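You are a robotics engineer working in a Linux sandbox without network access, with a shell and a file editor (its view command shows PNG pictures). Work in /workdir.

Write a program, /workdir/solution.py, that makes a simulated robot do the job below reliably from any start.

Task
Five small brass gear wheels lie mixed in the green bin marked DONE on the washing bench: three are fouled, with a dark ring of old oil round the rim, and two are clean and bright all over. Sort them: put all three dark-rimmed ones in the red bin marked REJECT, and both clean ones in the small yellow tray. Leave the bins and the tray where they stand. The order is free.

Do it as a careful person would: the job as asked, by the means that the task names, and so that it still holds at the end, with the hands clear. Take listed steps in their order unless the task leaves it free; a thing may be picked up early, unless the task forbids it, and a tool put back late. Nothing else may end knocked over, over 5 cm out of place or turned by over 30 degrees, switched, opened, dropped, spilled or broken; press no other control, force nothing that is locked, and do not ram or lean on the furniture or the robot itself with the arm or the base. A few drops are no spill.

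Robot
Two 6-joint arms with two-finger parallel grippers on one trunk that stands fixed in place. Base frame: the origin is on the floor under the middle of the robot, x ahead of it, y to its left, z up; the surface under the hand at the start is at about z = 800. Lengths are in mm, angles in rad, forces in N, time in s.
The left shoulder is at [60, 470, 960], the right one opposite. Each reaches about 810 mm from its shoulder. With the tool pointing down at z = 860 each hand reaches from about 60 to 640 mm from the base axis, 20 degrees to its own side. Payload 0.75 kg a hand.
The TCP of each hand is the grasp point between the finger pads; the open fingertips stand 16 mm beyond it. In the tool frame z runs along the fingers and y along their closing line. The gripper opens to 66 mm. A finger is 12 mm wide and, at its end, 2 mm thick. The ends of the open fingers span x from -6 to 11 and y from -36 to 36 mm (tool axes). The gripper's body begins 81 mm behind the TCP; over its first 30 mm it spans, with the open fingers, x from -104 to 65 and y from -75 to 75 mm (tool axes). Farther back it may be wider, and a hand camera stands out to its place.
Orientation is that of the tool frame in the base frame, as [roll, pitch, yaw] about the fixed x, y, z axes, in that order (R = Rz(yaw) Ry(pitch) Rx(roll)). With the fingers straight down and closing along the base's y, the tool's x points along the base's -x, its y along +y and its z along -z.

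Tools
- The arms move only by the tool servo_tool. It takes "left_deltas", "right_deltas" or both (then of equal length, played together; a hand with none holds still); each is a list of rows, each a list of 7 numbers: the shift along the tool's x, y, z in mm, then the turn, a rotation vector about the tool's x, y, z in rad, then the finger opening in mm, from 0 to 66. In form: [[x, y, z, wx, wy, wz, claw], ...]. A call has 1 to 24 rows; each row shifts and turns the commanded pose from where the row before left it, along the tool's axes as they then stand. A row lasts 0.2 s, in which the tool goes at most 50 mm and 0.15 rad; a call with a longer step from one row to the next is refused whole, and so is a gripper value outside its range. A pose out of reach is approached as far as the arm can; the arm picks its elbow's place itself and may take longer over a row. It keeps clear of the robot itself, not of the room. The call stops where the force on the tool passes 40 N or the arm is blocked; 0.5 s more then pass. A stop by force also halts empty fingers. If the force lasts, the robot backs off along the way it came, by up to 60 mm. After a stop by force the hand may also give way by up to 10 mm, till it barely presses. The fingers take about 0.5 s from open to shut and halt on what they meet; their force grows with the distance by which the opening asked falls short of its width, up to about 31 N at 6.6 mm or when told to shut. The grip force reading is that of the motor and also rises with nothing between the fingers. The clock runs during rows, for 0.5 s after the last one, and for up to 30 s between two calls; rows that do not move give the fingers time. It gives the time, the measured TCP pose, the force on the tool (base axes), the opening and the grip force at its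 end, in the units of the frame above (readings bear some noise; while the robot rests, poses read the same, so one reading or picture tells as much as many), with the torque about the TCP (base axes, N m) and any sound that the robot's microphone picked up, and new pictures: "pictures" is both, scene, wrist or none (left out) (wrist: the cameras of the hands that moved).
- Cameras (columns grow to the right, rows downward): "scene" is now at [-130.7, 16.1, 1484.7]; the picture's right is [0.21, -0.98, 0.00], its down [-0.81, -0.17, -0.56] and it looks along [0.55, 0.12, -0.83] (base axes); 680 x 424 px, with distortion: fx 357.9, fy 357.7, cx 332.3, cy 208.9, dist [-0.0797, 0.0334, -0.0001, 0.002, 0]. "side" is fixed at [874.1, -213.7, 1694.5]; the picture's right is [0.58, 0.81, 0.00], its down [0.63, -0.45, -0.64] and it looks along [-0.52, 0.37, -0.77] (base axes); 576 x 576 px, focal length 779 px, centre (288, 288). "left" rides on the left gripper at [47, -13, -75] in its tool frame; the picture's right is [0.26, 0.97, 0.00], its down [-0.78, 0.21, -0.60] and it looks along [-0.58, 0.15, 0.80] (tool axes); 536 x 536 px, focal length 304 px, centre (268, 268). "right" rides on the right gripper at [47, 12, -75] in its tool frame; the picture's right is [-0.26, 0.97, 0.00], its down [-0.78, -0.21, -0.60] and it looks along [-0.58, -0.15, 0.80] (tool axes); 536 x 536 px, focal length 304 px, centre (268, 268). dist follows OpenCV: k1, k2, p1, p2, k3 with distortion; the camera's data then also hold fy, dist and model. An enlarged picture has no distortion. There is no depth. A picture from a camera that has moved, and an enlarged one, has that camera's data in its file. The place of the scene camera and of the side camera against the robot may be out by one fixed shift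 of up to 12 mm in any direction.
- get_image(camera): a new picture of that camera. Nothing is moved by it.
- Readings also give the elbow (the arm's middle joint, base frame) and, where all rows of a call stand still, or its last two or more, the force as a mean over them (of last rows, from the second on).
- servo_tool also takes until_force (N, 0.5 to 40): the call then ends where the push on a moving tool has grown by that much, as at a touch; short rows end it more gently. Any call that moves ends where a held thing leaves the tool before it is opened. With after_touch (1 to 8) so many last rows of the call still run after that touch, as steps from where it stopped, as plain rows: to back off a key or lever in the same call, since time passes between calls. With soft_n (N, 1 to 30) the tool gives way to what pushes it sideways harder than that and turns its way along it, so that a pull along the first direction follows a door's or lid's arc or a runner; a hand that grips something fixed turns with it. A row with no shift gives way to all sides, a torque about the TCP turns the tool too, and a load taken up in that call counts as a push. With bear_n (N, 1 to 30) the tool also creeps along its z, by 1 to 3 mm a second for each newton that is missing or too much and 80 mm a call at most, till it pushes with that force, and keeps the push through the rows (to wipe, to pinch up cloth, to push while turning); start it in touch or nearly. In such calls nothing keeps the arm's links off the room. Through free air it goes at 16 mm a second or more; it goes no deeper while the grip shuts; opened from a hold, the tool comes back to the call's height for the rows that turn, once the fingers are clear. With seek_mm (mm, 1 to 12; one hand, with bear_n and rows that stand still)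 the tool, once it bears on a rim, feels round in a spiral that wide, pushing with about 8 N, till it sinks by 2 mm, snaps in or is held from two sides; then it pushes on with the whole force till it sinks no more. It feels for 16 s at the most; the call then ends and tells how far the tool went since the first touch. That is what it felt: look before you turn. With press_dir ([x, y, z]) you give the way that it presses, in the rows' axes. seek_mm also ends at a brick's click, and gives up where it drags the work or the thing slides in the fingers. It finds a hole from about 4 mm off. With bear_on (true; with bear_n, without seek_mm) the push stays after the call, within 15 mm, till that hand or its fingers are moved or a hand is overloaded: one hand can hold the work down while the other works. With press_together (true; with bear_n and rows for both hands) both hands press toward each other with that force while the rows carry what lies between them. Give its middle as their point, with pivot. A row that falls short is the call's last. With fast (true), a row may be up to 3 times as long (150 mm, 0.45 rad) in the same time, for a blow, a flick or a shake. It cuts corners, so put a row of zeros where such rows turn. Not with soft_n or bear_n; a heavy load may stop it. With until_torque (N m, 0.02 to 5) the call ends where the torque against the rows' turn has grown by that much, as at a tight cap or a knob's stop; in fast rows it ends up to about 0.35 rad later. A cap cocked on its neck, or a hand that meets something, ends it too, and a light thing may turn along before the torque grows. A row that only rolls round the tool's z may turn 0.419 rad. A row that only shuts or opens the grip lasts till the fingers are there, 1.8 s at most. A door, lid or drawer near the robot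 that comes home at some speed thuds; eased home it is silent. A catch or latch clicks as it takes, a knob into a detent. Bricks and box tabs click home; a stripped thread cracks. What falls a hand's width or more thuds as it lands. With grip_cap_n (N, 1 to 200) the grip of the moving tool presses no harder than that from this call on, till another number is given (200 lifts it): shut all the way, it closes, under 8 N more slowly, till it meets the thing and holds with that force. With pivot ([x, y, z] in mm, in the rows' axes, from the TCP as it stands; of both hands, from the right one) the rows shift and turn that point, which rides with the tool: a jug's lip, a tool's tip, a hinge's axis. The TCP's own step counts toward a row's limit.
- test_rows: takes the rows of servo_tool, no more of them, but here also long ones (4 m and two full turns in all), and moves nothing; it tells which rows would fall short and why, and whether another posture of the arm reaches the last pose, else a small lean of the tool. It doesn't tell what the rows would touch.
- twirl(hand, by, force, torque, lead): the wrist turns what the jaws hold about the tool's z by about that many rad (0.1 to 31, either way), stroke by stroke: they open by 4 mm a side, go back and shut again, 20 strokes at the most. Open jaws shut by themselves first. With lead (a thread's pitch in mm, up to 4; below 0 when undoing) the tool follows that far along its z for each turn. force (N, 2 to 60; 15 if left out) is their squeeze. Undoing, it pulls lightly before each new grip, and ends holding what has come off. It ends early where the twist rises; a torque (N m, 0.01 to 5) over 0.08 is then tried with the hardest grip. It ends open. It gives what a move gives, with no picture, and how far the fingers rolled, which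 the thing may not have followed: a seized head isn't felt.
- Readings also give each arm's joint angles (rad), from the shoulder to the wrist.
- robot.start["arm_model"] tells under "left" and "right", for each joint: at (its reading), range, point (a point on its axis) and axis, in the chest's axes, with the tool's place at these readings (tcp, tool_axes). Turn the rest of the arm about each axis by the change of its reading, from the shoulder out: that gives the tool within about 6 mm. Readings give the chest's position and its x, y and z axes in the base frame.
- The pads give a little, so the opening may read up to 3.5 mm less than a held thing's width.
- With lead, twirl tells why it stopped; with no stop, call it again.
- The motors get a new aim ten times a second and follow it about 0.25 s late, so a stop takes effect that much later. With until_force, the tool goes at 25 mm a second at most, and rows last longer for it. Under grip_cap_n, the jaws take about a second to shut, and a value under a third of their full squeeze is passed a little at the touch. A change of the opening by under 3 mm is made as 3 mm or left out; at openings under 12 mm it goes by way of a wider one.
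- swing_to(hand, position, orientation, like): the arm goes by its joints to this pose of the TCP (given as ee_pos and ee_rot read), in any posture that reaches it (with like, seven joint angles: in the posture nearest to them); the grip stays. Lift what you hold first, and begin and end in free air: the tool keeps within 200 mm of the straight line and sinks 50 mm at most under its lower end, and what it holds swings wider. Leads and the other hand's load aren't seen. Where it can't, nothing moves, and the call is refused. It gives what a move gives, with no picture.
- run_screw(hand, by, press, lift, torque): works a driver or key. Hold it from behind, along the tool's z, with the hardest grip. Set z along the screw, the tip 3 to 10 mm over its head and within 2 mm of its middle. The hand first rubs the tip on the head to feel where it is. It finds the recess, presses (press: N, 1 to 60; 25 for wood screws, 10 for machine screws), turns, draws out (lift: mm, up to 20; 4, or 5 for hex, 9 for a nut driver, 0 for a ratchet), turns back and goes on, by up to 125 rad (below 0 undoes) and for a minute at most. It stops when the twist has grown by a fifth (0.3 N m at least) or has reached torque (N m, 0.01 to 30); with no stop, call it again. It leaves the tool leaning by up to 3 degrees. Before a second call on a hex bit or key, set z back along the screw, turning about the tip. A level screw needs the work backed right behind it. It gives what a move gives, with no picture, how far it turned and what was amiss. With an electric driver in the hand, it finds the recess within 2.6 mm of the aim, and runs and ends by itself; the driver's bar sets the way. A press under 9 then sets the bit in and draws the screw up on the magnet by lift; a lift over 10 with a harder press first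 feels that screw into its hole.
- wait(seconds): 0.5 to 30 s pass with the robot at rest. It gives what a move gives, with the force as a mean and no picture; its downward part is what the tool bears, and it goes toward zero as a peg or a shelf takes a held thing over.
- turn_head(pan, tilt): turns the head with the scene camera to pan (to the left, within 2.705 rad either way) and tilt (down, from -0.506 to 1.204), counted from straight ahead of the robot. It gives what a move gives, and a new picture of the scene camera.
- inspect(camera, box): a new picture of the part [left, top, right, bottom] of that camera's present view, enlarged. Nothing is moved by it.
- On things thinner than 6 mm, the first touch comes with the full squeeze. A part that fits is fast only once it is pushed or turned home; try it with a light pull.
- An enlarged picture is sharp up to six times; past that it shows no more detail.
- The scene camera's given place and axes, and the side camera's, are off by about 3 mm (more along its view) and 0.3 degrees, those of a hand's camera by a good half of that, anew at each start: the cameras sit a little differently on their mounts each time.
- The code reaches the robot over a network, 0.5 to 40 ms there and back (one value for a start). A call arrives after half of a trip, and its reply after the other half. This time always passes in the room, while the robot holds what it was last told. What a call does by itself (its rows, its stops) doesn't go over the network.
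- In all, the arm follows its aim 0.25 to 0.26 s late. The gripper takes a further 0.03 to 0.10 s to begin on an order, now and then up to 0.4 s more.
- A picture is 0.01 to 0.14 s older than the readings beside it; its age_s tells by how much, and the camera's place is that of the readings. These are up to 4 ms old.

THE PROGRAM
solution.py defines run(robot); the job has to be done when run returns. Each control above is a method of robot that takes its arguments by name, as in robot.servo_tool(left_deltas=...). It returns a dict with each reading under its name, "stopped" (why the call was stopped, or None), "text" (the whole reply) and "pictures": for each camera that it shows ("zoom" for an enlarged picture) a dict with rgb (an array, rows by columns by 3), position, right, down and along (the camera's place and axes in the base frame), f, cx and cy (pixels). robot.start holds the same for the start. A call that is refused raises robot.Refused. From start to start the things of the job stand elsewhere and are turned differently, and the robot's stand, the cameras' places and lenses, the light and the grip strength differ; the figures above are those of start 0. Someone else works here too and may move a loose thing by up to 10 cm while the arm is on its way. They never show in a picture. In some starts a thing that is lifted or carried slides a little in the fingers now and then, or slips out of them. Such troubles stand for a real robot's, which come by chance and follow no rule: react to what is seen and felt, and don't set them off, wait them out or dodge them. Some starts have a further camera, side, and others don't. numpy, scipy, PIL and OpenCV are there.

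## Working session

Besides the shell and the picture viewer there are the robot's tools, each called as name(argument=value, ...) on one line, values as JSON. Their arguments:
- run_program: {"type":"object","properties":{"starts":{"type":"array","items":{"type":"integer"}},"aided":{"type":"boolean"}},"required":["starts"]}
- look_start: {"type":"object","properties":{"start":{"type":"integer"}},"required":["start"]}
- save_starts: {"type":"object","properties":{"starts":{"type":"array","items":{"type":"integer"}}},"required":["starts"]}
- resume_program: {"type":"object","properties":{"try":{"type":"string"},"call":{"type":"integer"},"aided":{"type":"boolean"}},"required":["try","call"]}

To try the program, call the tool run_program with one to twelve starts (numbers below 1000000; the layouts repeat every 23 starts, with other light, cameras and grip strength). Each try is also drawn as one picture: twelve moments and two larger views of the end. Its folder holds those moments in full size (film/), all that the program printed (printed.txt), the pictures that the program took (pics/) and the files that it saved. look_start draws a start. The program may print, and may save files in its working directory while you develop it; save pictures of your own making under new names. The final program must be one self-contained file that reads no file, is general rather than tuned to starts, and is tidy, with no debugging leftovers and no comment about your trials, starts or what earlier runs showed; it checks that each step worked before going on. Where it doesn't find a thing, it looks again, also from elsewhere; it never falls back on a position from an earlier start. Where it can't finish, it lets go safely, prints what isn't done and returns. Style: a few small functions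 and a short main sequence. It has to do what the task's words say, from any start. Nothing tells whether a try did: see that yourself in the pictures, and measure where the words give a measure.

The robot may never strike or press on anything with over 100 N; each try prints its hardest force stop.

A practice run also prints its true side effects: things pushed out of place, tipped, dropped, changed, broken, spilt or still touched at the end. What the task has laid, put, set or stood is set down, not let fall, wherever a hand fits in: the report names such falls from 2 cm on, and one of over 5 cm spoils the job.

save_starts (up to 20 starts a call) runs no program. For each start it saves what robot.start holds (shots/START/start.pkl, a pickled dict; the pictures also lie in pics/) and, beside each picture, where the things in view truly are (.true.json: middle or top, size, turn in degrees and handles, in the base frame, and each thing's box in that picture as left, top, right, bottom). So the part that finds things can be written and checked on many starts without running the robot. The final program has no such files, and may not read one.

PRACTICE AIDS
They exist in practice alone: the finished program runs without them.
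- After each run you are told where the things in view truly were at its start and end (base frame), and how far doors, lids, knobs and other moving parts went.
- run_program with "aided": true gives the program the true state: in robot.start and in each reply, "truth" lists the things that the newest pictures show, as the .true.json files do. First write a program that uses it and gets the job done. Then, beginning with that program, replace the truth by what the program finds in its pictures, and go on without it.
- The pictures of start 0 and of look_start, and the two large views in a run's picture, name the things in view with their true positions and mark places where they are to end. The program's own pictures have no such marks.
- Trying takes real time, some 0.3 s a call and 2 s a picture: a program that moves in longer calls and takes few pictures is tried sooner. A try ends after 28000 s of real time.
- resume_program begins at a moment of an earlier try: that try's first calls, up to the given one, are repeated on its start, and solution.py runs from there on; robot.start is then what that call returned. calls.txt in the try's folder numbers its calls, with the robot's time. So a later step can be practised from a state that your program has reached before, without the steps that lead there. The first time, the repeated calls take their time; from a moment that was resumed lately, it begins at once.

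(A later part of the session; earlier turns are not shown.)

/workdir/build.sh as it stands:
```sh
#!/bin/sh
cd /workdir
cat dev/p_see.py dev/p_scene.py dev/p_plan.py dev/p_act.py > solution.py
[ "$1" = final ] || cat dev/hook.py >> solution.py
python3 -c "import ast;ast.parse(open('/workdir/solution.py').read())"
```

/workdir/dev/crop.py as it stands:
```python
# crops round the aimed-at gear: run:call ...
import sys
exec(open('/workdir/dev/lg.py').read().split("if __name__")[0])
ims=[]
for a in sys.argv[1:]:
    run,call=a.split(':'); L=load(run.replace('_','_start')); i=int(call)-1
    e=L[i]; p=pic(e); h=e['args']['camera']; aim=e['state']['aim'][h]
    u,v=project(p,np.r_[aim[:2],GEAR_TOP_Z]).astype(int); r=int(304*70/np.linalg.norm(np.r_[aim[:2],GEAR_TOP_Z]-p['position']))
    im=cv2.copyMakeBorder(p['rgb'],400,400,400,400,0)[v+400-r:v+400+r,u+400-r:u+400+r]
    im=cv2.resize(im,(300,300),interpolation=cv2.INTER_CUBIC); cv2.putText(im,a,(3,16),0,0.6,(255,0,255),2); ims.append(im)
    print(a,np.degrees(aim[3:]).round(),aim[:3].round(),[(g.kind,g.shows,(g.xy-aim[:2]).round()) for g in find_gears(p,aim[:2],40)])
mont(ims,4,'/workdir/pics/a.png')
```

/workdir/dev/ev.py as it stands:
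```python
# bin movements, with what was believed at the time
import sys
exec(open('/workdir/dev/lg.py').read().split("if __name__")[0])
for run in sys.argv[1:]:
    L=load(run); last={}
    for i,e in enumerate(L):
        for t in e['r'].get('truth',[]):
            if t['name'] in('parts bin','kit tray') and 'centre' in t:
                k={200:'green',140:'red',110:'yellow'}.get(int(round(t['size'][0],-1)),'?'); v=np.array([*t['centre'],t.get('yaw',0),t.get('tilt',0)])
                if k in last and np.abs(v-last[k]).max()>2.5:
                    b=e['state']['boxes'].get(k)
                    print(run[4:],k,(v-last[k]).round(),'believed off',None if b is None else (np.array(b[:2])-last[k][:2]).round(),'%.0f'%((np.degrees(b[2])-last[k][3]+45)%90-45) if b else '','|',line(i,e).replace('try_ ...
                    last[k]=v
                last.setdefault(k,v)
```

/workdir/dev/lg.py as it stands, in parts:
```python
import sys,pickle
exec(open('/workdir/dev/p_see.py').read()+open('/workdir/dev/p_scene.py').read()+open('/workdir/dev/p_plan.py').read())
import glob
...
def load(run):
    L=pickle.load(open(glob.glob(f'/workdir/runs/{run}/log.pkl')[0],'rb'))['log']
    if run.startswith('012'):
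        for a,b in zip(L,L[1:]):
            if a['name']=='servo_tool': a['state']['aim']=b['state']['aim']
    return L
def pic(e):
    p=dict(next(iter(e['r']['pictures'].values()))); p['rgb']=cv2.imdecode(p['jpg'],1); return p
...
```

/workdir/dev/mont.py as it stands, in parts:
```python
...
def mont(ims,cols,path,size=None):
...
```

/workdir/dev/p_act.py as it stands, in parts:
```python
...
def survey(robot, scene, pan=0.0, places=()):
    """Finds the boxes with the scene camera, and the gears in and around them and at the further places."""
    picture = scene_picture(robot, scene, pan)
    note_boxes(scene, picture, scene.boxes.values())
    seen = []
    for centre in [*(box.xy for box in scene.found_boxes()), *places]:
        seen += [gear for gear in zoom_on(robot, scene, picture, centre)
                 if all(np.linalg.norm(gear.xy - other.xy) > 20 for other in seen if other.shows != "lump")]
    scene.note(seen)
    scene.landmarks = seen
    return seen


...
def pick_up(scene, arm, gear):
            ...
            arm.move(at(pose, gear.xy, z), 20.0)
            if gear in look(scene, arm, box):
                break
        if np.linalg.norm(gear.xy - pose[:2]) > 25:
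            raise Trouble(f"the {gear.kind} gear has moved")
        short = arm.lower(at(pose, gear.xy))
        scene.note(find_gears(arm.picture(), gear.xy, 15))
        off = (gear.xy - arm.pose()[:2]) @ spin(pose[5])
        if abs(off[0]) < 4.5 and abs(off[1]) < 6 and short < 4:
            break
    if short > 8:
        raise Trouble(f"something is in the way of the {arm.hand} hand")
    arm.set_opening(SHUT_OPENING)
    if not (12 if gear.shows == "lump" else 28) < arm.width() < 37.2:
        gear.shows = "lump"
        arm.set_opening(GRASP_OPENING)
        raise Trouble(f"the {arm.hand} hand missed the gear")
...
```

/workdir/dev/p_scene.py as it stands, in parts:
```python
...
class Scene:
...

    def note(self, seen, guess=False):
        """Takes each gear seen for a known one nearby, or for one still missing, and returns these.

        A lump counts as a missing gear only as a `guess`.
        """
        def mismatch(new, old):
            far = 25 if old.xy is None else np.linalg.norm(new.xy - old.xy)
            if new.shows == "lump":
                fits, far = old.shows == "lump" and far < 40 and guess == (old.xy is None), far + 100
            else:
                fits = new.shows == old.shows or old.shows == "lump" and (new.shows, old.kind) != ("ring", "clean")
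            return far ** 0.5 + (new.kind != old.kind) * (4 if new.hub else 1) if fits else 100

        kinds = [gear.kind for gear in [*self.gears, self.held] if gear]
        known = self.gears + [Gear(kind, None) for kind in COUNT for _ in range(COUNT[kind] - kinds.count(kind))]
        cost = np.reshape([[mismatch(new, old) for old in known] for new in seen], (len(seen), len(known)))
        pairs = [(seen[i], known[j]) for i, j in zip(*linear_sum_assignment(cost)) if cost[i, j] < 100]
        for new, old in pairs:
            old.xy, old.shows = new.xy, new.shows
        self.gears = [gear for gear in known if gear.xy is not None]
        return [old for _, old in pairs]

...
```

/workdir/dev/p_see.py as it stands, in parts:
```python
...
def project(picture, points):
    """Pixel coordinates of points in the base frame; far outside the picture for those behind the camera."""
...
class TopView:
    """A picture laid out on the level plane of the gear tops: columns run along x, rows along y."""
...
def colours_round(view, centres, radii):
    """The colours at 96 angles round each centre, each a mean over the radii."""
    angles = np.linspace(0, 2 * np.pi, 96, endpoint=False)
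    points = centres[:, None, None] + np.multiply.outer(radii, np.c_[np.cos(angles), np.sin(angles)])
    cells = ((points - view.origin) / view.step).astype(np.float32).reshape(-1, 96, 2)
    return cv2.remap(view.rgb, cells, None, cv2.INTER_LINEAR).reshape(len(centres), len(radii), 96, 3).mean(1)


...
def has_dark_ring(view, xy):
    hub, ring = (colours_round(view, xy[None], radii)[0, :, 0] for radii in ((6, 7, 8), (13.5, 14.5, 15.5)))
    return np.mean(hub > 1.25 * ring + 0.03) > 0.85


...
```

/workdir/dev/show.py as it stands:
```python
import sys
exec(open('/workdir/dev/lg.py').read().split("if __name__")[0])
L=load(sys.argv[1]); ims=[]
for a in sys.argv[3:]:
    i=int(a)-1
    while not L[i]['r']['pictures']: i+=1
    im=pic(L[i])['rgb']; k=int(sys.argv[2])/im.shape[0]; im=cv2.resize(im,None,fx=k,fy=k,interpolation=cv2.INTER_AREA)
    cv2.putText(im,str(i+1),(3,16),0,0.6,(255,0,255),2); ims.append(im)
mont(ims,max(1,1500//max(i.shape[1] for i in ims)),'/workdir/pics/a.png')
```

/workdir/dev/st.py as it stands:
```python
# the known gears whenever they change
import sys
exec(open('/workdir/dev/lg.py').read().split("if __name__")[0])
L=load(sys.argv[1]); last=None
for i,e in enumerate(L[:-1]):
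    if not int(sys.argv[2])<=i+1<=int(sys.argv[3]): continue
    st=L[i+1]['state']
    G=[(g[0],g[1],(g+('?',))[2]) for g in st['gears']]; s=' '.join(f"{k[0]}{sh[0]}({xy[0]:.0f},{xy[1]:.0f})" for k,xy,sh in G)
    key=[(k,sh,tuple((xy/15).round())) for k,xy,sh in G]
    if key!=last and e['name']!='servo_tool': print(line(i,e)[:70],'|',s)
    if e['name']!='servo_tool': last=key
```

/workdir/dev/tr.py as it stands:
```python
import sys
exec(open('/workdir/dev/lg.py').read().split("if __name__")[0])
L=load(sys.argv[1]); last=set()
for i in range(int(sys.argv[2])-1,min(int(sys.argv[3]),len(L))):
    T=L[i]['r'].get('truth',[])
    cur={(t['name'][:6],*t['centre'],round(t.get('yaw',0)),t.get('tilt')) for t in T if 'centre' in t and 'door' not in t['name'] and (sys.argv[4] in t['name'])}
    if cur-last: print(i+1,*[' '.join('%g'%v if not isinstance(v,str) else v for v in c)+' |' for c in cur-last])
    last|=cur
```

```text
44 left fouled [352. -56.] -> red 
67 left fouled [ 454. -113.] -> red 
89 left fouled [403. -92.] -> red 
110 right clean [450. -55.] -> yellow 
Done: 3 of 3 fouled gears are in the red box.
Done: 2 of 2 clean gears are in the yellow box.

start 68: the program ran to its end; ended at 310 s after 187 calls; force stops 0; side effects: none; picture: runs/014_start68/film.png
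truly, at the start (base frame, mm): oily pinion middle [455.0, 129.0, 812.0], turned 90.0 degrees; inspection reject bin top [400.0, 361.0, 804.0], turned -87.0 degrees; oily pinion middle [405.0, 159.0, 812.0], turned 90.0 degrees; oily pinion middle [505.0, 99.0, 812.0], turned 90.0 degrees; brass pinion middle [405.0, 99.0, 812.0], turned 90.0 degrees; first kit tray top [557.0, -57.0, 803.0], turned 113.0 degrees; brass pinion middle [505.0, 159.0, 812.0], turned 90.0 degrees; parts bin middle [455.0, 129.0, 845.0], turned -90.0 degrees; parts bin middle [400.0, 361.0, 835.0], turned -87.0 degrees; kit tray middle [557.0, -57.0, 820.0], turned 112.0 degrees; ultrasonic cleaner power switch middle [686.0, 80.0, 957.0], turned to 0.0 degrees (shut 0.0, open 90.0); wash button middle [692.0, 195.0, 962.0], slid to -0.0 (shut 0.0, open 4.0); washing bench first drawer middle [498.0, 120.0, 676.0], slid to 0.0 (shut 0.0, open 331.0)
truly, at the end (base frame, mm): oily pinion middle [448.0, 365.0, 812.0], turned 93.0 degrees; inspection reject bin top [400.0, 361.0, 804.0], turned -87.0 degrees; oily pinion middle [389.0, 368.0, 812.0], turned 96.0 degrees; oily pinion middle [354.0, 360.0, 812.0], turned 153.0 degrees; brass pinion middle [528.0, -67.0, 811.0], turned -74.0 degrees; first kit tray top [556.0, -57.0, 803.0], turned 114.0 degrees; brass pinion middle [565.0, -67.0, 811.0], turned 137.0 degrees; parts bin middle [400.0, 361.0, 835.0], turned -87.0 degrees; drying heat dial middle [637.0, -555.0, 1025.0], turned to 0.0 degrees (shut 0.0, open 120.0); drying cabinet power switch middle [636.0, -665.0, 1025.0], turned to 0.0 degrees (shut 0.0, open 90.0); sponge middle [430.0, -880.0, 816.0]
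truly, parts that move: ultrasonic cleaner power switch turns from 0 (shut) to 90 (open) degrees: 0 at the start, 0 to 0 on the way, 0 at the end; wash button slides from 0 (shut) to 4 (open) mm: -0 at the start, -0 to -0 on the way, -0 at the end; washing bench first drawer slides from 0 (shut) to 331 (open) mm: 0 at the start, 0 to 0 on the way, 0 at the end; drying heat dial turns from 0 (shut) to 120 (open) degrees: 0 at the start, 0 to 0 on the way, 0 at the end; drying cabinet power switch turns from 0 (shut) to 90 (open) degrees: 0 at the start, 0 to 0 on the way, 0 at the end; wash time dial turns from 0 (shut) to 60 (open) degrees: 0 at the start, 0 to 0 on the way, 0 at the end; cleaner lid turns from 0 (shut) to 100 (open) degrees: -0 at the start, -0 to -0 on the way, -0 at the end; drying cabinet door turns from 0 (shut) to 110 (open) degrees: 0 at the start, 0 to 0 on the way, 0 at the end
6 left fouled [409. 170.] -> red 
   STOP call 14 stopped in row 6 (left hand): the held thing left the tool; the commanded pose is now the measured one
Trouble: the gear slipped out of the left hand.
20 left fouled [393. 173.] -> red 
40 left fouled [452. 141.] -> red 
62 left fouled [504. 112.] -> red 
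88 left clean [404. 110.] -> green [377. -36.]
110 right clean [376. -22.] -> yellow 
134 left clean [502. 168.] -> green [378. -36.]
156 right clean [373. -27.] -> yellow 
Done: 3 of 3 fouled gears are in the red box.
Done: 2 of 2 clean gears are in the yellow box.

start 69: the program ran to its end; ended at 281 s after 179 calls; force stops 0; side effects: none; picture: runs/014_start69/film.png
truly, at the start (base frame, mm): oily pinion middle [455.0, 131.0, 812.0], turned 90.0 degrees; inspection reject bin top [452.0, 396.0, 804.0], turned 132.0 degrees; oily pinion middle [405.0, 161.0, 812.0], turned 90.0 degrees; oily pinion middle [505.0, 101.0, 812.0], turned 90.0 degrees; brass pinion middle [405.0, 101.0, 812.0], turned 90.0 degrees; first kit tray top [411.0, -170.0, 803.0], turned -11.0 degrees; brass pinion middle [505.0, 161.0, 812.0], turned 90.0 degrees; kit tray middle [411.0, -170.0, 820.0], turned -13.0 degrees; parts bin middle [455.0, 131.0, 845.0], turned -90.0 degrees; parts bin middle [452.0, 396.0, 835.0], turned 132.0 degrees; wash button middle [692.0, 195.0, 962.0], slid to -0.0 (shut 0.0, open 4.0); ultrasonic cleaner power switch middle [686.0, 80.0, 957.0], turned to 0.0 degrees (shut 0.0, open 90.0); wash time dial middle [686.0, 140.0, 882.0], turned to 0.0 degrees (shut 0.0, open 60.0); drying cabinet door middle [628.0, -311.0, 1000.0], turned to 0.0 degrees (shut 0.0, open 110.0); cleaner lid middle [738.0, 390.0, 953.0], turned to -0.0 degrees (shut 0.0, open 100.0)
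truly, at the end (base frame, mm): oily pinion middle [453.0, 383.0, 812.0], turned 60.0 degrees; inspection reject bin top [452.0, 396.0, 804.0], turned 132.0 degrees; oily pinion middle [411.0, 364.0, 812.0], turned 68.0 degrees; oily pinion middle [467.0, 436.0, 812.0], turned 96.0 degrees; brass pinion middle [411.0, -192.0, 811.0], turned 3.0 degrees; first kit tray top [411.0, -170.0, 803.0], turned -11.0 degrees; brass pinion middle [414.0, -153.0, 811.0], turned 31.0 degrees; parts bin middle [452.0, 396.0, 835.0], turned 132.0 degrees; drying heat dial middle [636.0, -555.0, 1025.0], turned to 0.0 degrees (shut 0.0, open 120.0); drying cabinet power switch middle [636.0, -665.0, 1025.0], turned to 0.0 degrees (shut 0.0, open 90.0); sponge middle [430.0, -880.0, 816.0]
truly, parts that move: wash button slides from 0 (shut) to 4 (open) mm: -0 at the start, -0 to -0 on the way, -0 at the end; ultrasonic cleaner power switch turns from 0 (shut) to 90 (open) degrees: 0 at the start, 0 to 0 on the way, 0 at the end; wash time dial turns from 0 (shut) to 60 (open) degrees: 0 at the start, 0 to 0 on the way, 0 at the end; drying cabinet door turns from 0 (shut) to 110 (open) degrees: 0 at the start, 0 to 0 on the way, 0 at the end; cleaner lid turns from 0 (shut) to 100 (open) degrees: -0 at the start, -0 to -0 on the way, -0 at the end; drying heat dial turns from 0 (shut) to 120 (open) degrees: 0 at the start, 0 to 0 on the way, 0 at the end; drying cabinet power switch turns from 0 (shut) to 90 (open) degrees: 0 at the start, 0 to 0 on the way, 0 at the end; washing bench first drawer slides from 0 (shut) to 331 (open) mm: 0 at the start, 0 to 0 on the way, 0 at the end
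6 left fouled [462. 126.] -> red 
28 left fouled [405. 159.] -> red 
52 left fouled [503.  95.] -> red 
74 left clean [403.  96.] -> green [379. -48.]
Trouble: the clean gear has moved.
84 left clean [502. 156.] -> green [379. -48.]
107 right clean [367. -51.] -> yellow 
129 left clean [379. 169.] -> green [378. -48.]
151 right clean [372. -50.] -> yellow 
Done: 3 of 3 fouled gears are in the red box.
Done: 2 of 2 clean gears are in the yellow box.

start 70: the program ran to its end; ended at 295 s after 182 calls; force stops 1, the hardest at 41 N; side effects: none; picture: runs/014_start70/film.png
truly, at the start (base frame, mm): oily pinion middle [455.0, -88.0, 812.0], turned 90.0 degrees; inspection reject bin top [373.0, 166.0, 804.0], turned -14.0 degrees; oily pinion middle [405.0, -58.0, 812.0], turned 90.0 degrees; oily pinion middle [505.0, -118.0, 812.0], turned 90.0 degrees; brass pinion middle [405.0, -118.0, 812.0], turned 90.0 degrees; first kit tray top [504.0, -319.0, 803.0], turned 106.0 degrees; brass pinion middle [505.0, -58.0, 812.0], turned 90.0 degrees; parts bin middle [373.0, 166.0, 835.0], turned -14.0 degrees; parts bin middle [455.0, -88.0, 845.0], turned -90.0 degrees; drying cabinet door middle [628.0, -311.0, 1000.0], turned to 0.0 degrees (shut 0.0, open 110.0); kit tray middle [504.0, -319.0, 820.0], turned 105.0 degrees; ultrasonic cleaner power switch middle [686.0, 80.0, 957.0], turned to 0.0 degrees (shut 0.0, open 90.0); wash button middle [692.0, 195.0, 962.0], slid to -0.0 (shut 0.0, open 4.0); washing bench first drawer middle [498.0, 120.0, 676.0], slid to 0.0 (shut 0.0, open 331.0)
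truly, at the end (base frame, mm): oily pinion middle [367.0, 117.0, 812.0], turned 27.0 degrees; inspection reject bin top [373.0, 165.0, 804.0], turned -14.0 degrees; oily pinion middle [366.0, 174.0, 812.0], turned 78.0 degrees; oily pinion middle [381.0, 223.0, 812.0], turned 19.0 degrees; brass pinion middle [497.0, -345.0, 811.0], turned -176.0 degrees; first kit tray top [501.0, -320.0, 803.0], turned 106.0 degrees; brass pinion middle [509.0, -306.0, 811.0], turned 85.0 degrees; drying heat dial middle [636.0, -555.0, 1025.0], turned to 0.0 degrees (shut 0.0, open 120.0); drying cabinet power switch middle [636.0, -665.0, 1025.0], turned to 0.0 degrees (shut 0.0, open 90.0); sponge middle [430.0, -880.0, 816.0]
truly, parts that move: drying cabinet door turns from 0 (shut) to 110 (open) degrees: 0 at the start, 0 to 0 on the way, 0 at the end; ultrasonic cleaner power switch turns from 0 (shut) to 90 (open) degrees: 0 at the start, 0 to 0 on the way, 0 at the end; wash button slides from 0 (shut) to 4 (open) mm: -0 at the start, -0 to -0 on the way, -0 at the end; washing bench first drawer slides from 0 (shut) to 331 (open) mm: 0 at the start, 0 to 0 on the way, 0 at the end; drying cabinet power switch turns from 0 (shut) to 90 (open) degrees: 0 at the start, 0 to 0 on the way, 0 at the end; drying heat dial turns from 0 (shut) to 120 (open) degrees: 0 at the start, 0 to 0 on the way, 0 at the end; wash time dial turns from 0 (shut) to 60 (open) degrees: 0 at the start, 0 to 0 on the way, 0 at the end; washing bench second drawer slides from 0 (shut) to 331 (open) mm: 0 at the start, 0 to 0 on the way, 0 at the end
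6 right clean [ 394. -120.] -> yellow 
Trouble: the right hand missed the gear.
22 right clean [498. -63.] -> yellow 
45 right fouled [456. -93.] -> red 
67 left fouled [403. -60.] -> red 
91 right fouled [ 501. -118.] -> green [404. -48.]
115 left fouled [399. -49.] -> red 
   STOP call 135 stopped in row 1 (left hand): the force on the tool passed its limit at 41 N (the readings are from after the stop); the commanded pose is now the mea
Trouble: the left hand was stopped.
150 right clean [356. -81.] -> yellow 
Done: 3 of 3 fouled gears are in the red box.
Done: 2 of 2 clean gears are in the yellow box.

start 71: the program ran to its end; ended at 272 s after 172 calls; force stops 0; side effects: none; picture: runs/014_start71/film.png
truly, at the start (base frame, mm): oily pinion middle [505.0, 138.0, 812.0], turned 90.0 degrees; inspection reject bin top [453.0, 355.0, 804.0], turned -111.0 degrees; oily pinion middle [455.0, 168.0, 812.0], turned 90.0 degrees; oily pinion middle [555.0, 108.0, 812.0], turned 90.0 degrees; brass pinion middle [455.0, 108.0, 812.0], turned 90.0 degrees; first kit tray top [581.0, -70.0, 803.0], turned -113.0 degrees; brass pinion middle [555.0, 168.0, 812.0], turned 90.0 degrees; parts bin middle [453.0, 355.0, 835.0], turned -111.0 degrees; parts bin middle [505.0, 138.0, 845.0], turned -90.0 degrees; kit tray middle [581.0, -70.0, 820.0], turned -114.0 degrees; wash button middle [742.0, 195.0, 962.0], slid to -0.0 (shut 0.0, open 4.0)
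truly, at the end (base frame, mm): oily pinion middle [405.0, 372.0, 812.0], turned 70.0 degrees; inspection reject bin top [453.0, 355.0, 804.0], turned -111.0 degrees; oily pinion middle [460.0, 346.0, 812.0], turned 95.0 degrees; oily pinion middle [505.0, 337.0, 812.0], turned 133.0 degrees; brass pinion middle [574.0, -79.0, 811.0], turned 146.0 degrees; first kit tray top [575.0, -71.0, 803.0], turned -113.0 degrees; brass pinion middle [595.0, -43.0, 811.0], turned 29.0 degrees; parts bin middle [453.0, 355.0, 835.0], turned -111.0 degrees; sponge middle [480.0, -880.0, 816.0]
truly, parts that move: wash button slides from 0 (shut) to 4 (open) mm: -0 at the start, -0 to -0 on the way, -0 at the end; ultrasonic cleaner power switch turns from 0 (shut) to 90 (open) degrees: 0 at the start, 0 to 0 on the way, 0 at the end; wash time dial turns from 0 (shut) to 60 (open) degrees: 0 at the start, 0 to 0 on the way, 0 at the end; washing bench first drawer slides from 0 (shut) to 331 (open) mm: 0 at the start, 0 to 0 on the way, 0 at the end; cleaner lid turns from 0 (shut) to 100 (open) degrees: -0 at the start, -0 to -0 on the way, -0 at the end; drying cabinet door turns from 0 (shut) to 110 (open) degrees: 0 at the start, 0 to 0 on the way, 0 at the end
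6 left fouled [514. 140.] -> red 
28 left fouled [457. 169.] -> red 
52 left fouled [554. 105.] -> red 
76 left clean [455. 105.] -> green [420. -36.]
96 right clean [414. -34.] -> yellow 
119 left clean [555. 164.] -> green [420. -36.]
144 right clean [414. -35.] -> yellow 
Done: 3 of 3 fouled gears are in the red box.
Done: 2 of 2 clean gears are in the yellow box.

start 72: the program ran to its end; ended at 417 s after 279 calls; force stops 0; side effects: none; picture: runs/014_start72/film.png
truly, at the start (base frame, mm): oily pinion middle [505.0, 141.0, 812.0], turned 90.0 degrees; inspection reject bin top [506.0, 451.0, 804.0], turned 75.0 degrees; oily pinion middle [455.0, 171.0, 812.0], turned 90.0 degrees; oily pinion middle [555.0, 111.0, 812.0], turned 90.0 degrees; brass pinion middle [455.0, 111.0, 812.0], turned 90.0 degrees; first kit tray top [446.0, -131.0, 803.0], turned 155.0 degrees; brass pinion middle [555.0, 171.0, 812.0], turned 90.0 degrees; kit tray middle [446.0, -131.0, 820.0], turned 154.0 degrees; parts bin middle [506.0, 451.0, 835.0], turned 75.0 degrees; parts bin middle [505.0, 141.0, 845.0], turned -90.0 degrees; wash button middle [742.0, 195.0, 962.0], slid to -0.0 (shut 0.0, open 4.0)
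truly, at the end (base frame, mm): oily pinion middle [541.0, 450.0, 812.0], turned -15.0 degrees; inspection reject bin top [505.0, 451.0, 804.0], turned 75.0 degrees; oily pinion middle [452.0, 458.0, 812.0], turned 13.0 degrees; oily pinion middle [494.0, 442.0, 812.0], turned 69.0 degrees; brass pinion middle [435.0, -153.0, 820.0], turned -19.0 degrees; first kit tray top [446.0, -131.0, 803.0], turned 155.0 degrees; brass pinion middle [452.0, -113.0, 811.0], turned 90.0 degrees; parts bin middle [505.0, 451.0, 835.0], turned 75.0 degrees; sponge middle [480.0, -880.0, 816.0]
truly, parts that move: wash button slides from 0 (shut) to 4 (open) mm: -0 at the start, -0 to -0 on the way, -0 at the end; ultrasonic cleaner power switch turns from 0 (shut) to 90 (open) degrees: 0 at the start, 0 to 0 on the way, 0 at the end; wash time dial turns from 0 (shut) to 60 (open) degrees: 0 at the start, 0 to 0 on the way, 0 at the end; washing bench first drawer slides from 0 (shut) to 331 (open) mm: 0 at the start, 0 to 0 on the way, 0 at the end; cleaner lid turns from 0 (shut) to 100 (open) degrees: -0 at the start, -0 to -0 on the way, -0 at the end; drying cabinet door turns from 0 (shut) to 110 (open) degrees: 0 at the start, 0 to 0 on the way, 0 at the end; drying heat dial turns from 0 (shut) to 120 (open) degrees: 0 at the start, 0 to 0 on the way, 0 at the end
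6 left fouled [509. 150.] -> red 
   STOP call 18 stopped in row 6 (left hand): the held thing left the tool; the commanded pose is now the measured one
Trouble: the gear slipped out of the left hand.
24 left fouled [549. 116.] -> red 
47 left fouled [449. 176.] -> red 
   STOP call 56 stopped in row 9 (left hand): the held thing left the tool; the commanded pose is now the measured one
Trouble: the gear slipped out of the left hand.
62 left fouled [490. 155.] -> red 
   STOP call 72 stopped in row 9 (left hand): the held thing left the tool; the commanded pose is now the measured one
Trouble: the gear slipped out of the left hand.
79 left fouled [488. 160.] -> red 
100 left fouled [458. 177.] -> red 
130 left clean [452. 117.] -> green [401. -12.]
   STOP call 138 stopped in row 8 (left hand): the held thing left the tool; the commanded pose is now the measured one
Trouble: the gear slipped out of the left hand.
178 left clean [438. 137.] -> green [425. -12.]
203 right clean [416. -19.] -> yellow 
226 left clean [543. 170.] -> green [401. -12.]
249 right clean [389. -15.] -> yellow 
Done: 3 of 3 fouled gears are in the red box.
Done: 2 of 2 clean gears are in the yellow box.
```

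```bash
cd /workdir; python3 dev/lg.py 014_start72 258 276 | cut -c1-150; python3 dev/tr.py 014_start72 258 279 pinion | cut -c1-150;  python3 dev/st.py 014_start72 258 279 | cut -c1-170; python3 dev/show.py 014_start72 400 262 264 272 276
```

```text
258 r pick_up/lower n1 aim[392. -17. 798.] [  0.   5. 104.] s548 err[7. 3. 9.] F[16. 17. 11.] 26 w51.0
259 r pick_up/lower n1 aim[391. -18. 800.] [  0.   5. 104.] s547 err[8. 4. 8.] F[19. 21.  8.] 29 w50.5
260 get_image pick_up/picture
261 r pick_up/set_opening n3 aim[391. -18. 800.] [  0.   5. 104.] s547 err[4. 3. 7.] F[-0. -1.  6.] 6 w33.9
262 r hover/travel/rise n9 aim[391. -18. 958.] [  1.   6. 104.] s565 err[  0. -13. -16.] F[16. 22.  0.] 27 w33.9
263 r put_down/hover/travel n8 aim[ 461. -101.  958.] [ 2.  5. 62.] s553 err[ -5. -11. -16.] F[24. 20.  3.] 31 w33.9
264 get_image put_down/hover/scene_picture
265 get_image put_down/hover/look/look_at_box/picture
266 r put_down n7 aim[ 456. -108.  858.] [ 2.  6. 63.] s525 err[ 2. -2.  9.] F[5. 3. 5.] 8 w33.9
267 get_image put_down/look/look_at_box/picture
268 r put_down/lower n1 aim[ 451. -109.  858.] [ 2.  6. 63.] s521 err[ 3. -3.  3.] F[9. 5. 4.] 11 w33.9
269 r put_down/lower n5 aim[ 451. -108.  806.] [ 2.  6. 63.] s516 err[5. 2. 9.] F[4. 3. 5.] 7 w33.9
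270 r put_down/lower n1 aim[ 450. -109.  803.] [ 2.  6. 63.] s515 err[5. 2. 9.] F[4. 4. 4.] 7 w33.9
271 r put_down/set_opening n3 aim[ 450. -109.  803.] [ 2.  6. 63.] s515 err[6. 2. 9.] F[-0. -1. -1.] 1 w42.0
272 r put_down/rise n9 aim[ 450. -109.  958.] [ 2.  6. 63.] s541 err[ -5. -12. -18.] F[-3. -1. -9.] 10 w42.0
273 r put_down/set_opening n3 aim[ 450. -109.  958.] [ 2.  6. 63.] s541 err[ -5. -11. -16.] F[ 3.  4. -6.] 8 w66.1
274 get_image put_down/look/look_at_box/picture
275 r take_turn/park/travel n15 aim[ 230. -600. 1050.] [0. 0. 0.] s369 err[ 1.  4. -6.] F[ -3.   3. -11.] 12 w66.1
276 get_image take_stock/survey/scene_picture
258 brass  399 -22 808 133 0 | oily p 541 450 812 -15 0 | brass  435 -153 820 -19 90 | oily p 494 442 812 69 0 | oily p 452 458 812 13 0 |
261 brass  396 -22 808 133 0 |
262 brass  392 -38 943 134 1 |
263 brass  455 -119 943 92 4 |
265 brass  455 -119 943 92 3 |
266 brass  456 -117 868 92 2 |
268 brass  453 -118 862 93 2 |
269 brass  455 -112 816 93 2 |
270 brass  454 -113 812 93 2 |
271 brass  454 -113 811 92 0 |
272 brass  452 -113 811 90 0 |
260 get_image pick_up/picture | fr(486,449) fr(533,457) fr(444,465) cl(443,-140) ct(397,-16)
264 get_image put_down/hover/scene_picture | fr(486,449) fr(533,457) fr(444,465) cl(432,-145)
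274 get_image put_down/look/look_at_box/picture | fr(486,449) fr(533,457) fr(444,465) cl(442,-141) ct(457,-104)
276 get_image take_stock/survey/scene_picture | fr(486,449) fr(533,457) fr(444,465) cl(432,-145) ct(448,-108)
```

View /workdir/pics/a.png

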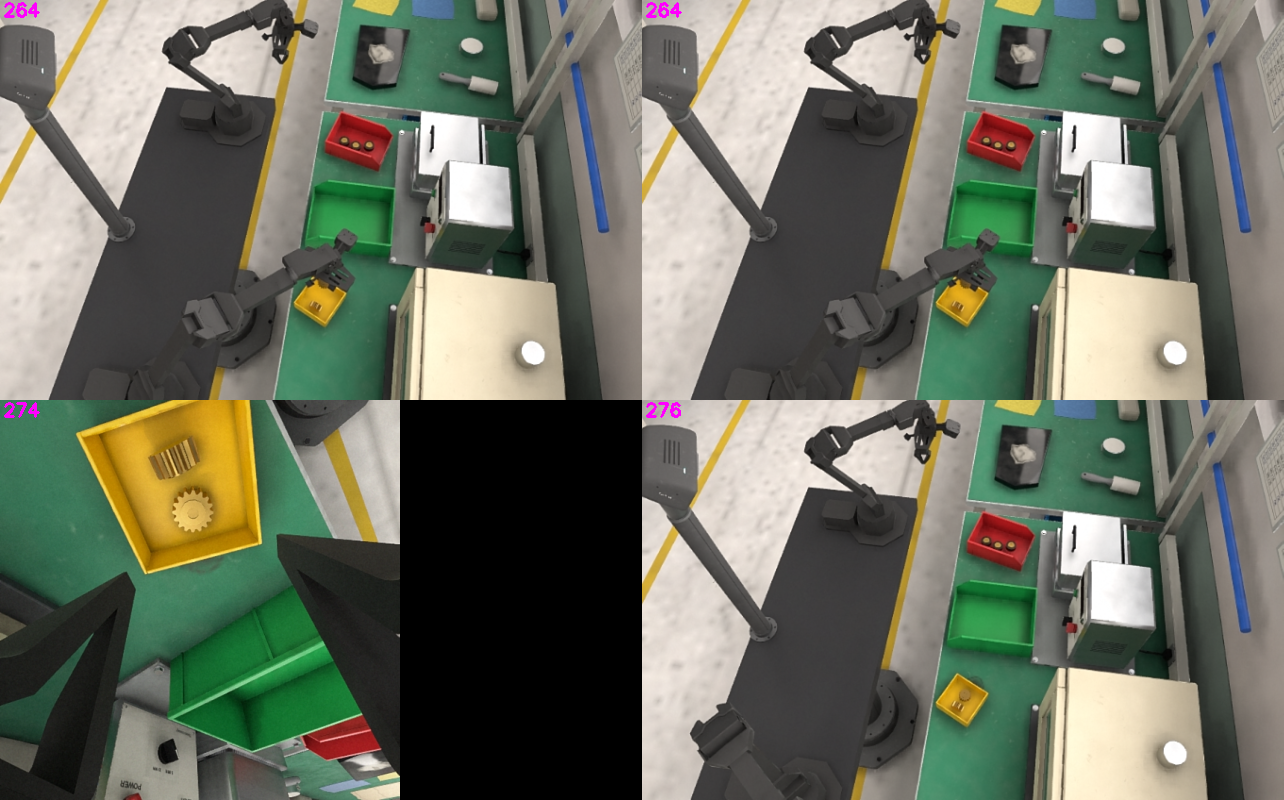

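```bash
cd /workdir && echo 63; python3 dev/lg.py 014_start63 80 99 | cut -c1-150; python3 dev/tr.py 014_start63 80 99 pinion | cut -c1-150;  python3 dev/st.py 014_start63 76 99 | cut -c1-170; echo 70;  python3 dev/lg.py 014_start70 125 140 | cut -c1-150;  python3 dev/ev.py 014_start70 014_start63 014_start62| cut -c1-200
```

```text
63
80 get_image put_down/look/look_at_box/picture
81 r pick_up/hover/travel n12 aim[ 498. -260.  958.] [ 10. -11. -59.] s507 err[-24.  29. -12.] F[16. 13. -0.] 21 w51.1
82 get_image pick_up/hover/look/look_at_gears/picture
83 r pick_up n7 aim[ 498. -258.  854.] [ 10. -12. -60.] s484 err[-4.  8.  6.] F[4. 2. 7.] 8 w51.1
84 get_image pick_up/look/look_at_gears/picture
85 r pick_up/lower n5 aim[ 498. -259.  809.] [ 10. -12. -60.] s477 err[2. 3. 6.] F[4. 3. 6.] 8 w51.1
86 get_image pick_up/picture
87 r pick_up n4 aim[ 505. -262.  854.] [ 10. -12. -60.] s487 err[-10.   2. -20.] F[ -3.  -2. -10.] 11 w51.1
88 get_image pick_up/look/look_at_gears/picture
89 r pick_up/lower n1 aim[ 512. -259.  854.] [ 10. -12. -60.] s494 err[ -9.   4. -10.] F[-9. -6. -5.] 12 w51.1
90 r pick_up/lower n5 aim[ 509. -259.  809.] [ 10. -12. -60.] s487 err[ 5.  4. 18.] F[ 4.  4. 22.] 23 w51.8
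91 r pick_up/lower n1 aim[ 497. -263.  797.] [ 10. -12. -60.] s474 err[15.  6. 30.] F[15.  9. 28.] 34 w50.4
92 get_image pick_up/picture
93 r pick_up n4 aim[ 506. -261.  854.] [ 10. -12. -60.] s489 err[-11.   1. -20.] F[-3. -3. -9.] 10 w51.1
94 get_image pick_up/look/look_at_gears/picture
95 r pick_up/lower n5 aim[ 506. -262.  809.] [ 10. -12. -60.] s482 err[ 4.  5. 18.] F[ 3.  5. 20.] 21 w51.4
96 r pick_up/lower n1 aim[ 494. -268.  797.] [ 10. -12. -60.] s468 err[16.  8. 30.] F[15. 11. 28.] 34 w50.0
97 get_image pick_up/picture
98 r park/travel/rise n10 aim[ 494. -268.  958.] [ 10. -12. -60.] s503 err[-25.  25. -18.] F[ -1.  -2. -11.] 11 w51.1
99 r take_turn/park/travel n11 aim[ 230. -600. 1050.] [0. 0. 0.] s369 err[-1.  3. -5.] F[-4.  4. -9.] 11 w51.1
80 brass  505 -188 812 90 0 | oily p 434 -7 812 89 0 | oily p 397 55 812 104 0 | oily p 505 -248 812 90 0 | brass  494 -459 811 47 0 |
90 oily p 507 -247 812 90 0 |
91 oily p 507 -248 813 91 5 |
93 oily p 499 -252 812 89 0 |
95 oily p 502 -251 812 90 0 |
96 oily p 502 -251 812 90 1 |
98 oily p 492 -257 812 91 0 |
80 get_image put_down/look/look_at_box/picture | fr(498,-260) ct(505,-202) ct(486,-449) fr(418,-20) fr(389,43)
86 get_image pick_up/picture | fr(505,-262) ct(504,-201) ct(485,-449) fr(418,-20) fr(388,43)
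94 get_image pick_up/look/look_at_gears/picture | fr(497,-263) ct(505,-202) ct(486,-450) fr(418,-21) fr(389,42)
70
125 l pick_up/set_opening n3 aim[404. -40. 807.] [  6. -11.  89.] s573 err[ 0. -3.  7.] F[ 3. -4.  5.] 7 w34.7
126 l hover/travel/rise n9 aim[404. -40. 958.] [  7. -13.  89.] s565 err[-17.  29. -20.] F[ 17. -26.   2.] 31 w34.7
127 l put_down/hover/travel n6 aim[356. 115. 958.] [-4.  0. 82.] s523 err[ 11.  -3. -13.] F[ 15. -17.  -2.] 23 w34.7
128 turn_head put_down/hover/scene_picture
129 get_image put_down/hover/look/look_at_box/picture
130 l put_down/hover/travel n3 aim[360. 125. 958.] [-1.  5. 79.] s528 err[  2. -12.  -5.] F[-7. 10. -7.] 14 w34.7
131 l put_down n7 aim[360. 125. 858.] [-1.  5. 79.] s489 err[ 0. -6.  7.] F[ 2. -2.  5.] 5 w34.7
132 get_image put_down/look/look_at_box/picture
133 l put_down/lower n5 aim[361. 128. 808.] [-1.  5. 79.] s476 err[ 4. -7. 21.] F[ 1. -4. 22.] 23 w34.4
134 l put_down/lower n1 aim[356. 131. 796.] [-1.  5. 79.] s469 err[  9. -11.  28.] F[ 6. -8. 30.] 32 w34.2
135 l put_down/lower n1 aim[352. 136. 786.] [-1.  5. 79.] s462 err[ 13. -16.  38.] F[ 0. -1.  2.] 3 w34.2 STOP
    stopped in row 1 (left hand): the force on the tool passed its limit at 41 N (the readings are from after the stop); the commanded pose is now the
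136 l hover/travel/rise n8 aim[365. 120. 958.] [ 2.  2. 79.] s507 err[ -4.  -1. -16.] F[  1.  -0. -10.] 10 w34.2
137 l put_down/hover/travel n13 aim[368. 127. 958.] [-4. -2.  2.] s512 err[ 8.  6. -7.] F[-8.  7. -7.] 13 w34.2
138 turn_head put_down/hover/scene_picture
139 get_image put_down/hover/look/look_at_box/picture
140 l put_down/hover/travel n17 aim[382. 226. 958.] [   0.    5. -102.] s470 err[ -1. -12.  -9.] F[ 14. -14.   1.] 20 w34.2
start70 yellow [-3. -1.  0.  0.  0.] believed off [-4. -8.] -1 | 175 r put_down/rise n9 aim[ 499. -359.  958.] [  8. -27. -88.] s512 err[-22.  65. -17.] F[-2. -2. -9.] 9 w42.1
start63 red [-4. -2.  0.  0.  0.] believed off [ -6. -18.] -4 | 49 r put_down/set_opening n3 aim[440. -13. 817.] [  7.   7. 103.] s563 err[ 2.  0. -4.] F[18. 21.  4.] 28 w41.3
start63 red [-3. -2.  0.  0.  0.] believed off [ -2. -16.] -4 | 50 r put_down/rise n9 aim[440. -13. 958.] [  8.   8. 103.] s565 err[-16. -19. -19.] F[20. 23.  2.] 31 w42.0
start63 red [-4. -1.  0.  2.  0.] believed off [-9. -3.] -2 | 78 r put_down/rise n8 aim[403.  44. 958.] [12. 10. 12.] s565 err[-28. -25. -22.] F[15. 24.  1.] 29 w42.3
start62 red [-2. -3.  0.  0.  0.] believed off [-7. 13.] -2 | 75 r put_down/rise n9 aim[371.  84. 958.] [ 9. 15. 43.] s565 err[-20. -38. -24.] F[10. 18. -1.] 20 w42.2
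start62 red [-3. -3.  0.  0.  0.] believed off [-2. 10.] -1 | 123 r put_down/rise n10 aim[370.  55. 958.] [ 2. 15. 43.] s565 err[ -4. -36. -20.] F[12. 19.  0.] 23 w42.2
```

```bash
cd /workdir && python3 dev/st.py 014_start70 56 150 | cut -c1-170; python3 dev/tr.py 014_start70 125 140 pinion | cut -c1-150
```

```text
56 turn_head put_down/hover/scene_picture | fr(504,-121) fr(403,-60) ct(349,-92) ct(508,-302)
67 get_image put_down/look/look_at_box/picture | fr(504,-121) fr(403,-60) ct(349,-92) ct(508,-302) fr(367,109)
70 get_image pick_up/hover/look/look_at_gears/picture | fr(501,-119) fr(403,-62) ct(352,-89) ct(509,-301) fr(367,111)
72 get_image pick_up/look/look_at_gears/picture | fr(501,-118) fr(407,-54) ct(356,-81) ct(509,-299) fr(368,112)
80 turn_head put_down/hover/scene_picture | fr(501,-118) ct(356,-81) ct(509,-299) fr(366,117)
81 get_image put_down/hover/look/look_at_box/picture | fr(501,-118) ct(356,-81) ct(509,-299) fr(368,123)
91 get_image put_down/look/look_at_box/picture | fr(501,-118) ct(356,-81) ct(509,-299) fr(368,124) fr(367,180)
94 get_image pick_up/hover/look/look_at_gears/picture | fr(504,-121) ct(356,-81) ct(509,-300) fr(367,124) fr(367,179)
105 turn_head put_down/hover/scene_picture | ct(356,-82) ct(509,-301) fr(367,123) fr(367,178)
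115 get_image put_down/look/look_at_gears/picture | ct(351,-88) ct(509,-301) fr(367,123) fr(367,178) fr(399,-49)
118 get_image pick_up/hover/look/look_at_gears/picture | ct(351,-87) ct(509,-300) fr(368,123) fr(367,179) fr(399,-50)
120 get_image pick_up/look/look_at_gears/picture | ct(356,-81) ct(510,-300) fr(304,-83) fr(367,179) fr(404,-43)
128 turn_head put_down/hover/scene_picture | ct(356,-81) ct(510,-300) fr(304,-83) fr(365,175)
139 get_image put_down/hover/look/look_at_box/picture | ct(356,-81) ct(510,-300) fr(367,123) fr(366,180)
144 get_image put_down/look/look_at_box/picture | ct(356,-81) ct(510,-300) fr(368,124) fr(368,180)
150 get_image put_down/look/look_at_box/picture | ct(356,-81) ct(510,-300) fr(368,125) fr(367,181) fr(380,231)
125 oily p 366 117 812 27 0 | oily p 366 174 812 78 0 | oily p 402 -48 812 -148 1 | brass  351 -85 812 86 0 | brass  512 -305 811 85 0 |
126 oily p 385 -14 937 -149 1 |
127 oily p 365 110 941 -156 15 |
128 oily p 364 110 941 -156 15 |
129 oily p 364 111 941 -156 15 |
130 oily p 360 111 949 -160 17 |
131 oily p 358 116 861 -160 16 |
133 oily p 362 118 828 -162 0 |
134 oily p 367 117 812 27 0 | oily p 362 117 828 -162 0 |
135 oily p 363 117 828 -162 1 |
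136 oily p 359 116 946 -162 2 |
137 oily p 375 129 955 122 5 |
138 oily p 375 129 956 122 5 |
140 oily p 379 209 952 17 4 |
```

```bash
cd /workdir && cat > /tmp/d.py <<'EOF'
exec(open('/workdir/dev/lg.py').read().split("if __name__")[0])
L=load('014_start70'); p=pic(L[119]); im=p['rgb'].copy()
cv2.circle(im,tuple(project(p,np.array([304,-83,819.])).astype(int).tolist()),20,(255,0,255),1)
v=(TopView(p,np.array([304,-83.]),60,0.3).rgb*255).astype(np.uint8)
mont([cv2.resize(im,(400,400)),cv2.resize(v,(400,400)),cv2.resize(pic(L[128])['rgb'],(400,400))],3,'/workdir/pics/a.png')
EOF
python3 /tmp/d.py
```

```text
(no output)
```

View /workdir/pics/a.png

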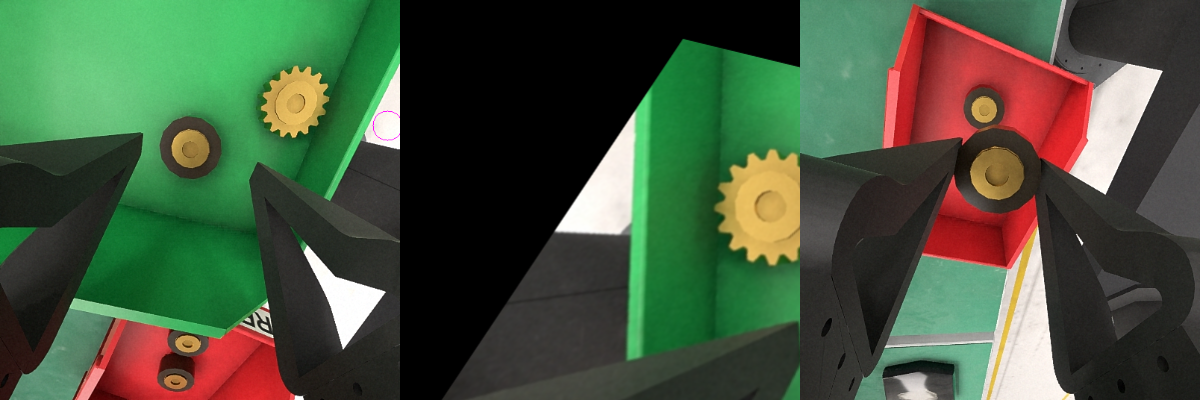

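```bash
cd /workdir && python3 - <<'EOF'
def sub(path, old, new):
    s=open(path).read(); assert s.count(old)==1,(path,old,s.count(old)); open(path,'w').write(s.replace(old,new))
sub('dev/p_see.py','''    hub, ring = (colours_round(view, xy[None], radii)[0, :, 0] for radii in ((6, 7, 8), (13.5, 14.5, 15.5)))
    return np.mean(hub > 1.25 * ring + 0.03) > 0.85
''','''    hub, ring = (colours_round(view, xy[None], radii)[0] for radii in ((6, 7, 8), (13.5, 14.5, 15.5)))
    in_picture = ring.any(-1)
    return np.mean(in_picture & (hub[:, 0] > 1.25 * ring[:, 0] + 0.03)) > 0.85
''')
sub('dev/p_scene.py','''    def note(self, seen, guess=False):
        """Takes each gear seen for a known one nearby, or for one still missing, and returns these.
''','''    def note(self, seen, within=125.0, guess=False):
        """Takes each gear seen for a known one `within` that distance, or for one still missing, and returns these.
''')
sub('dev/p_scene.py','''            if new.shows == "lump":
                fits, far =''','''            if far > within:
                fits = False
            elif new.shows == "lump":
                fits, far =''')
sub('dev/p_act.py','''    scene.note(seen)
    scene.landmarks = seen
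''','''    scene.note(seen, within=np.inf)
    scene.landmarks = seen
''')
sub('dev/p_act.py','''abs(off[0]) < 4.5 and abs(off[1]) < 6 and''','''abs(off[0]) < 5.5 and abs(off[1]) < 7 and''')
EOF
./build.sh; python3 dev/lg.py 014_start62 72 78 | grep get_; python3 dev/lg.py 014_start63 118 128 | grep get_;  python3 dev/lg.py 014_start72 138 180 | grep -v 'park' | cut -c1-100 | tail -32
```

```text
77 get_image put_down/look/look_at_box/picture
118 get_image put_down/look/look_at_box/picture
125 get_image put_down/look/look_at_box/picture
145 r take_stock/peek/travel n14 aim[ 410. -155.  988.] [ 0.  0. 42.] s528 err[-1. -2.  2.] F[-16. -
146 get_image take_stock/peek/picture
148 l take_stock/peek/travel n8 aim[457. 458. 988.] [ 0.  0. -2.] s463 err[-6.  3. -0.] F[-13.   1. 
149 get_image take_stock/peek/picture
150 l take_stock/peek/travel n10 aim[465. 168. 988.] [  0.   0. -37.] s558 err[0. 2. 5.] F[-17.  13.
151 get_image take_stock/peek/picture
153 get_image take_stock/survey/scene_picture
154 inspect take_stock/survey/zoom_on
155 inspect take_stock/survey/zoom_on
156 inspect take_stock/survey/zoom_on
157 inspect take_stock/survey/zoom_on
158 inspect take_stock/survey/zoom_on
159 inspect take_stock/survey/zoom_on
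160 l take_stock/peek/travel n15 aim[463. 126. 988.] [  2.  -2. -41.] s565 err[-6.  7.  5.] F[-10.  
161 get_image take_stock/peek/picture
162 l take_stock/peek/travel n8 aim[455. 361. 988.] [  0.   0. -15.] s474 err[-0.  0. -6.] F[16. -4.
163 get_image take_stock/peek/picture
164 l take_stock/peek/travel n8 aim[455. 589. 988.] [ 0.  0. 17.] s476 err[-2. -0. -3.] F[-14.  -4. 
165 get_image take_stock/peek/picture
167 get_image take_stock/survey/scene_picture
168 inspect take_stock/survey/zoom_on
169 inspect take_stock/survey/zoom_on
170 inspect take_stock/survey/zoom_on
171 inspect take_stock/survey/zoom_on
172 inspect take_stock/survey/zoom_on
173 r take_stock/peek/travel n15 aim[ 463. -126.  988.] [ 2.  2. 41.] s565 err[-5. -9.  6.] F[-19. -
174 get_image take_stock/peek/picture
175 r take_stock/peek/travel n8 aim[ 455. -361.  988.] [ 0.  0. 15.] s474 err[ 3.  3. -9.] F[20.  6.
176 get_image take_stock/peek/picture
177 r take_stock/peek/travel n8 aim[ 455. -589.  988.] [  0.   0. -17.] s476 err[-1.  4. -2.] F[-16.
178 get_image take_stock/peek/picture
180 l pick_up/hover/travel n18 aim[438. 137. 958.] [  -1.   -2. -110.] s544 err[2. 7. 5.] F[-15.  13
```

```bash
cd /workdir && python3 dev/crop.py 014_62:77 014_63:125; python3 dev/st.py 014_start62 70 84 | cut -c1-170;  python3 dev/st.py 014_start63 112 132 | cut -c1-170
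```

```text
014_62:77 [ 9. 15. 43.] [371.  84. 958.] [('fouled', 'ring', array([ 48., -42.]))]
014_63:125 [26. 24. 51.] [ 537. -442.  958.] [('clean', 'teeth', array([-22.,   2.]))]
77 get_image put_down/look/look_at_box/picture | fr(505,-240) ct(507,-181) ct(485,-503) fr(419,42)
79 turn_head take_stock/survey/scene_picture | fr(506,-243) ct(508,-184) ct(481,-499) fr(422,38)
82 inspect take_stock/survey/zoom_on | fr(505,-238) ct(503,-178) ct(478,-499) fr(421,39) fr(380,86)
114 turn_head put_down/hover/scene_picture | fr(480,-265) ct(482,-466) fr(428,-15) fr(395,44)
115 get_image put_down/hover/look/look_at_box/picture | fr(480,-265) ct(484,-453) fr(428,-15) fr(395,44)
118 get_image put_down/look/look_at_box/picture | fr(480,-265) ct(494,-455) fr(428,-15) fr(395,44)
125 get_image put_down/look/look_at_box/picture | fr(480,-265) ct(515,-439) fr(428,-15) fr(395,44)
127 turn_head take_stock/survey/scene_picture | fr(481,-264) ct(497,-465) fr(428,-16) fr(395,42)
130 inspect take_stock/survey/zoom_on | fr(485,-267) ct(486,-464) fr(428,-15) fr(395,42) ct(520,-447)
```

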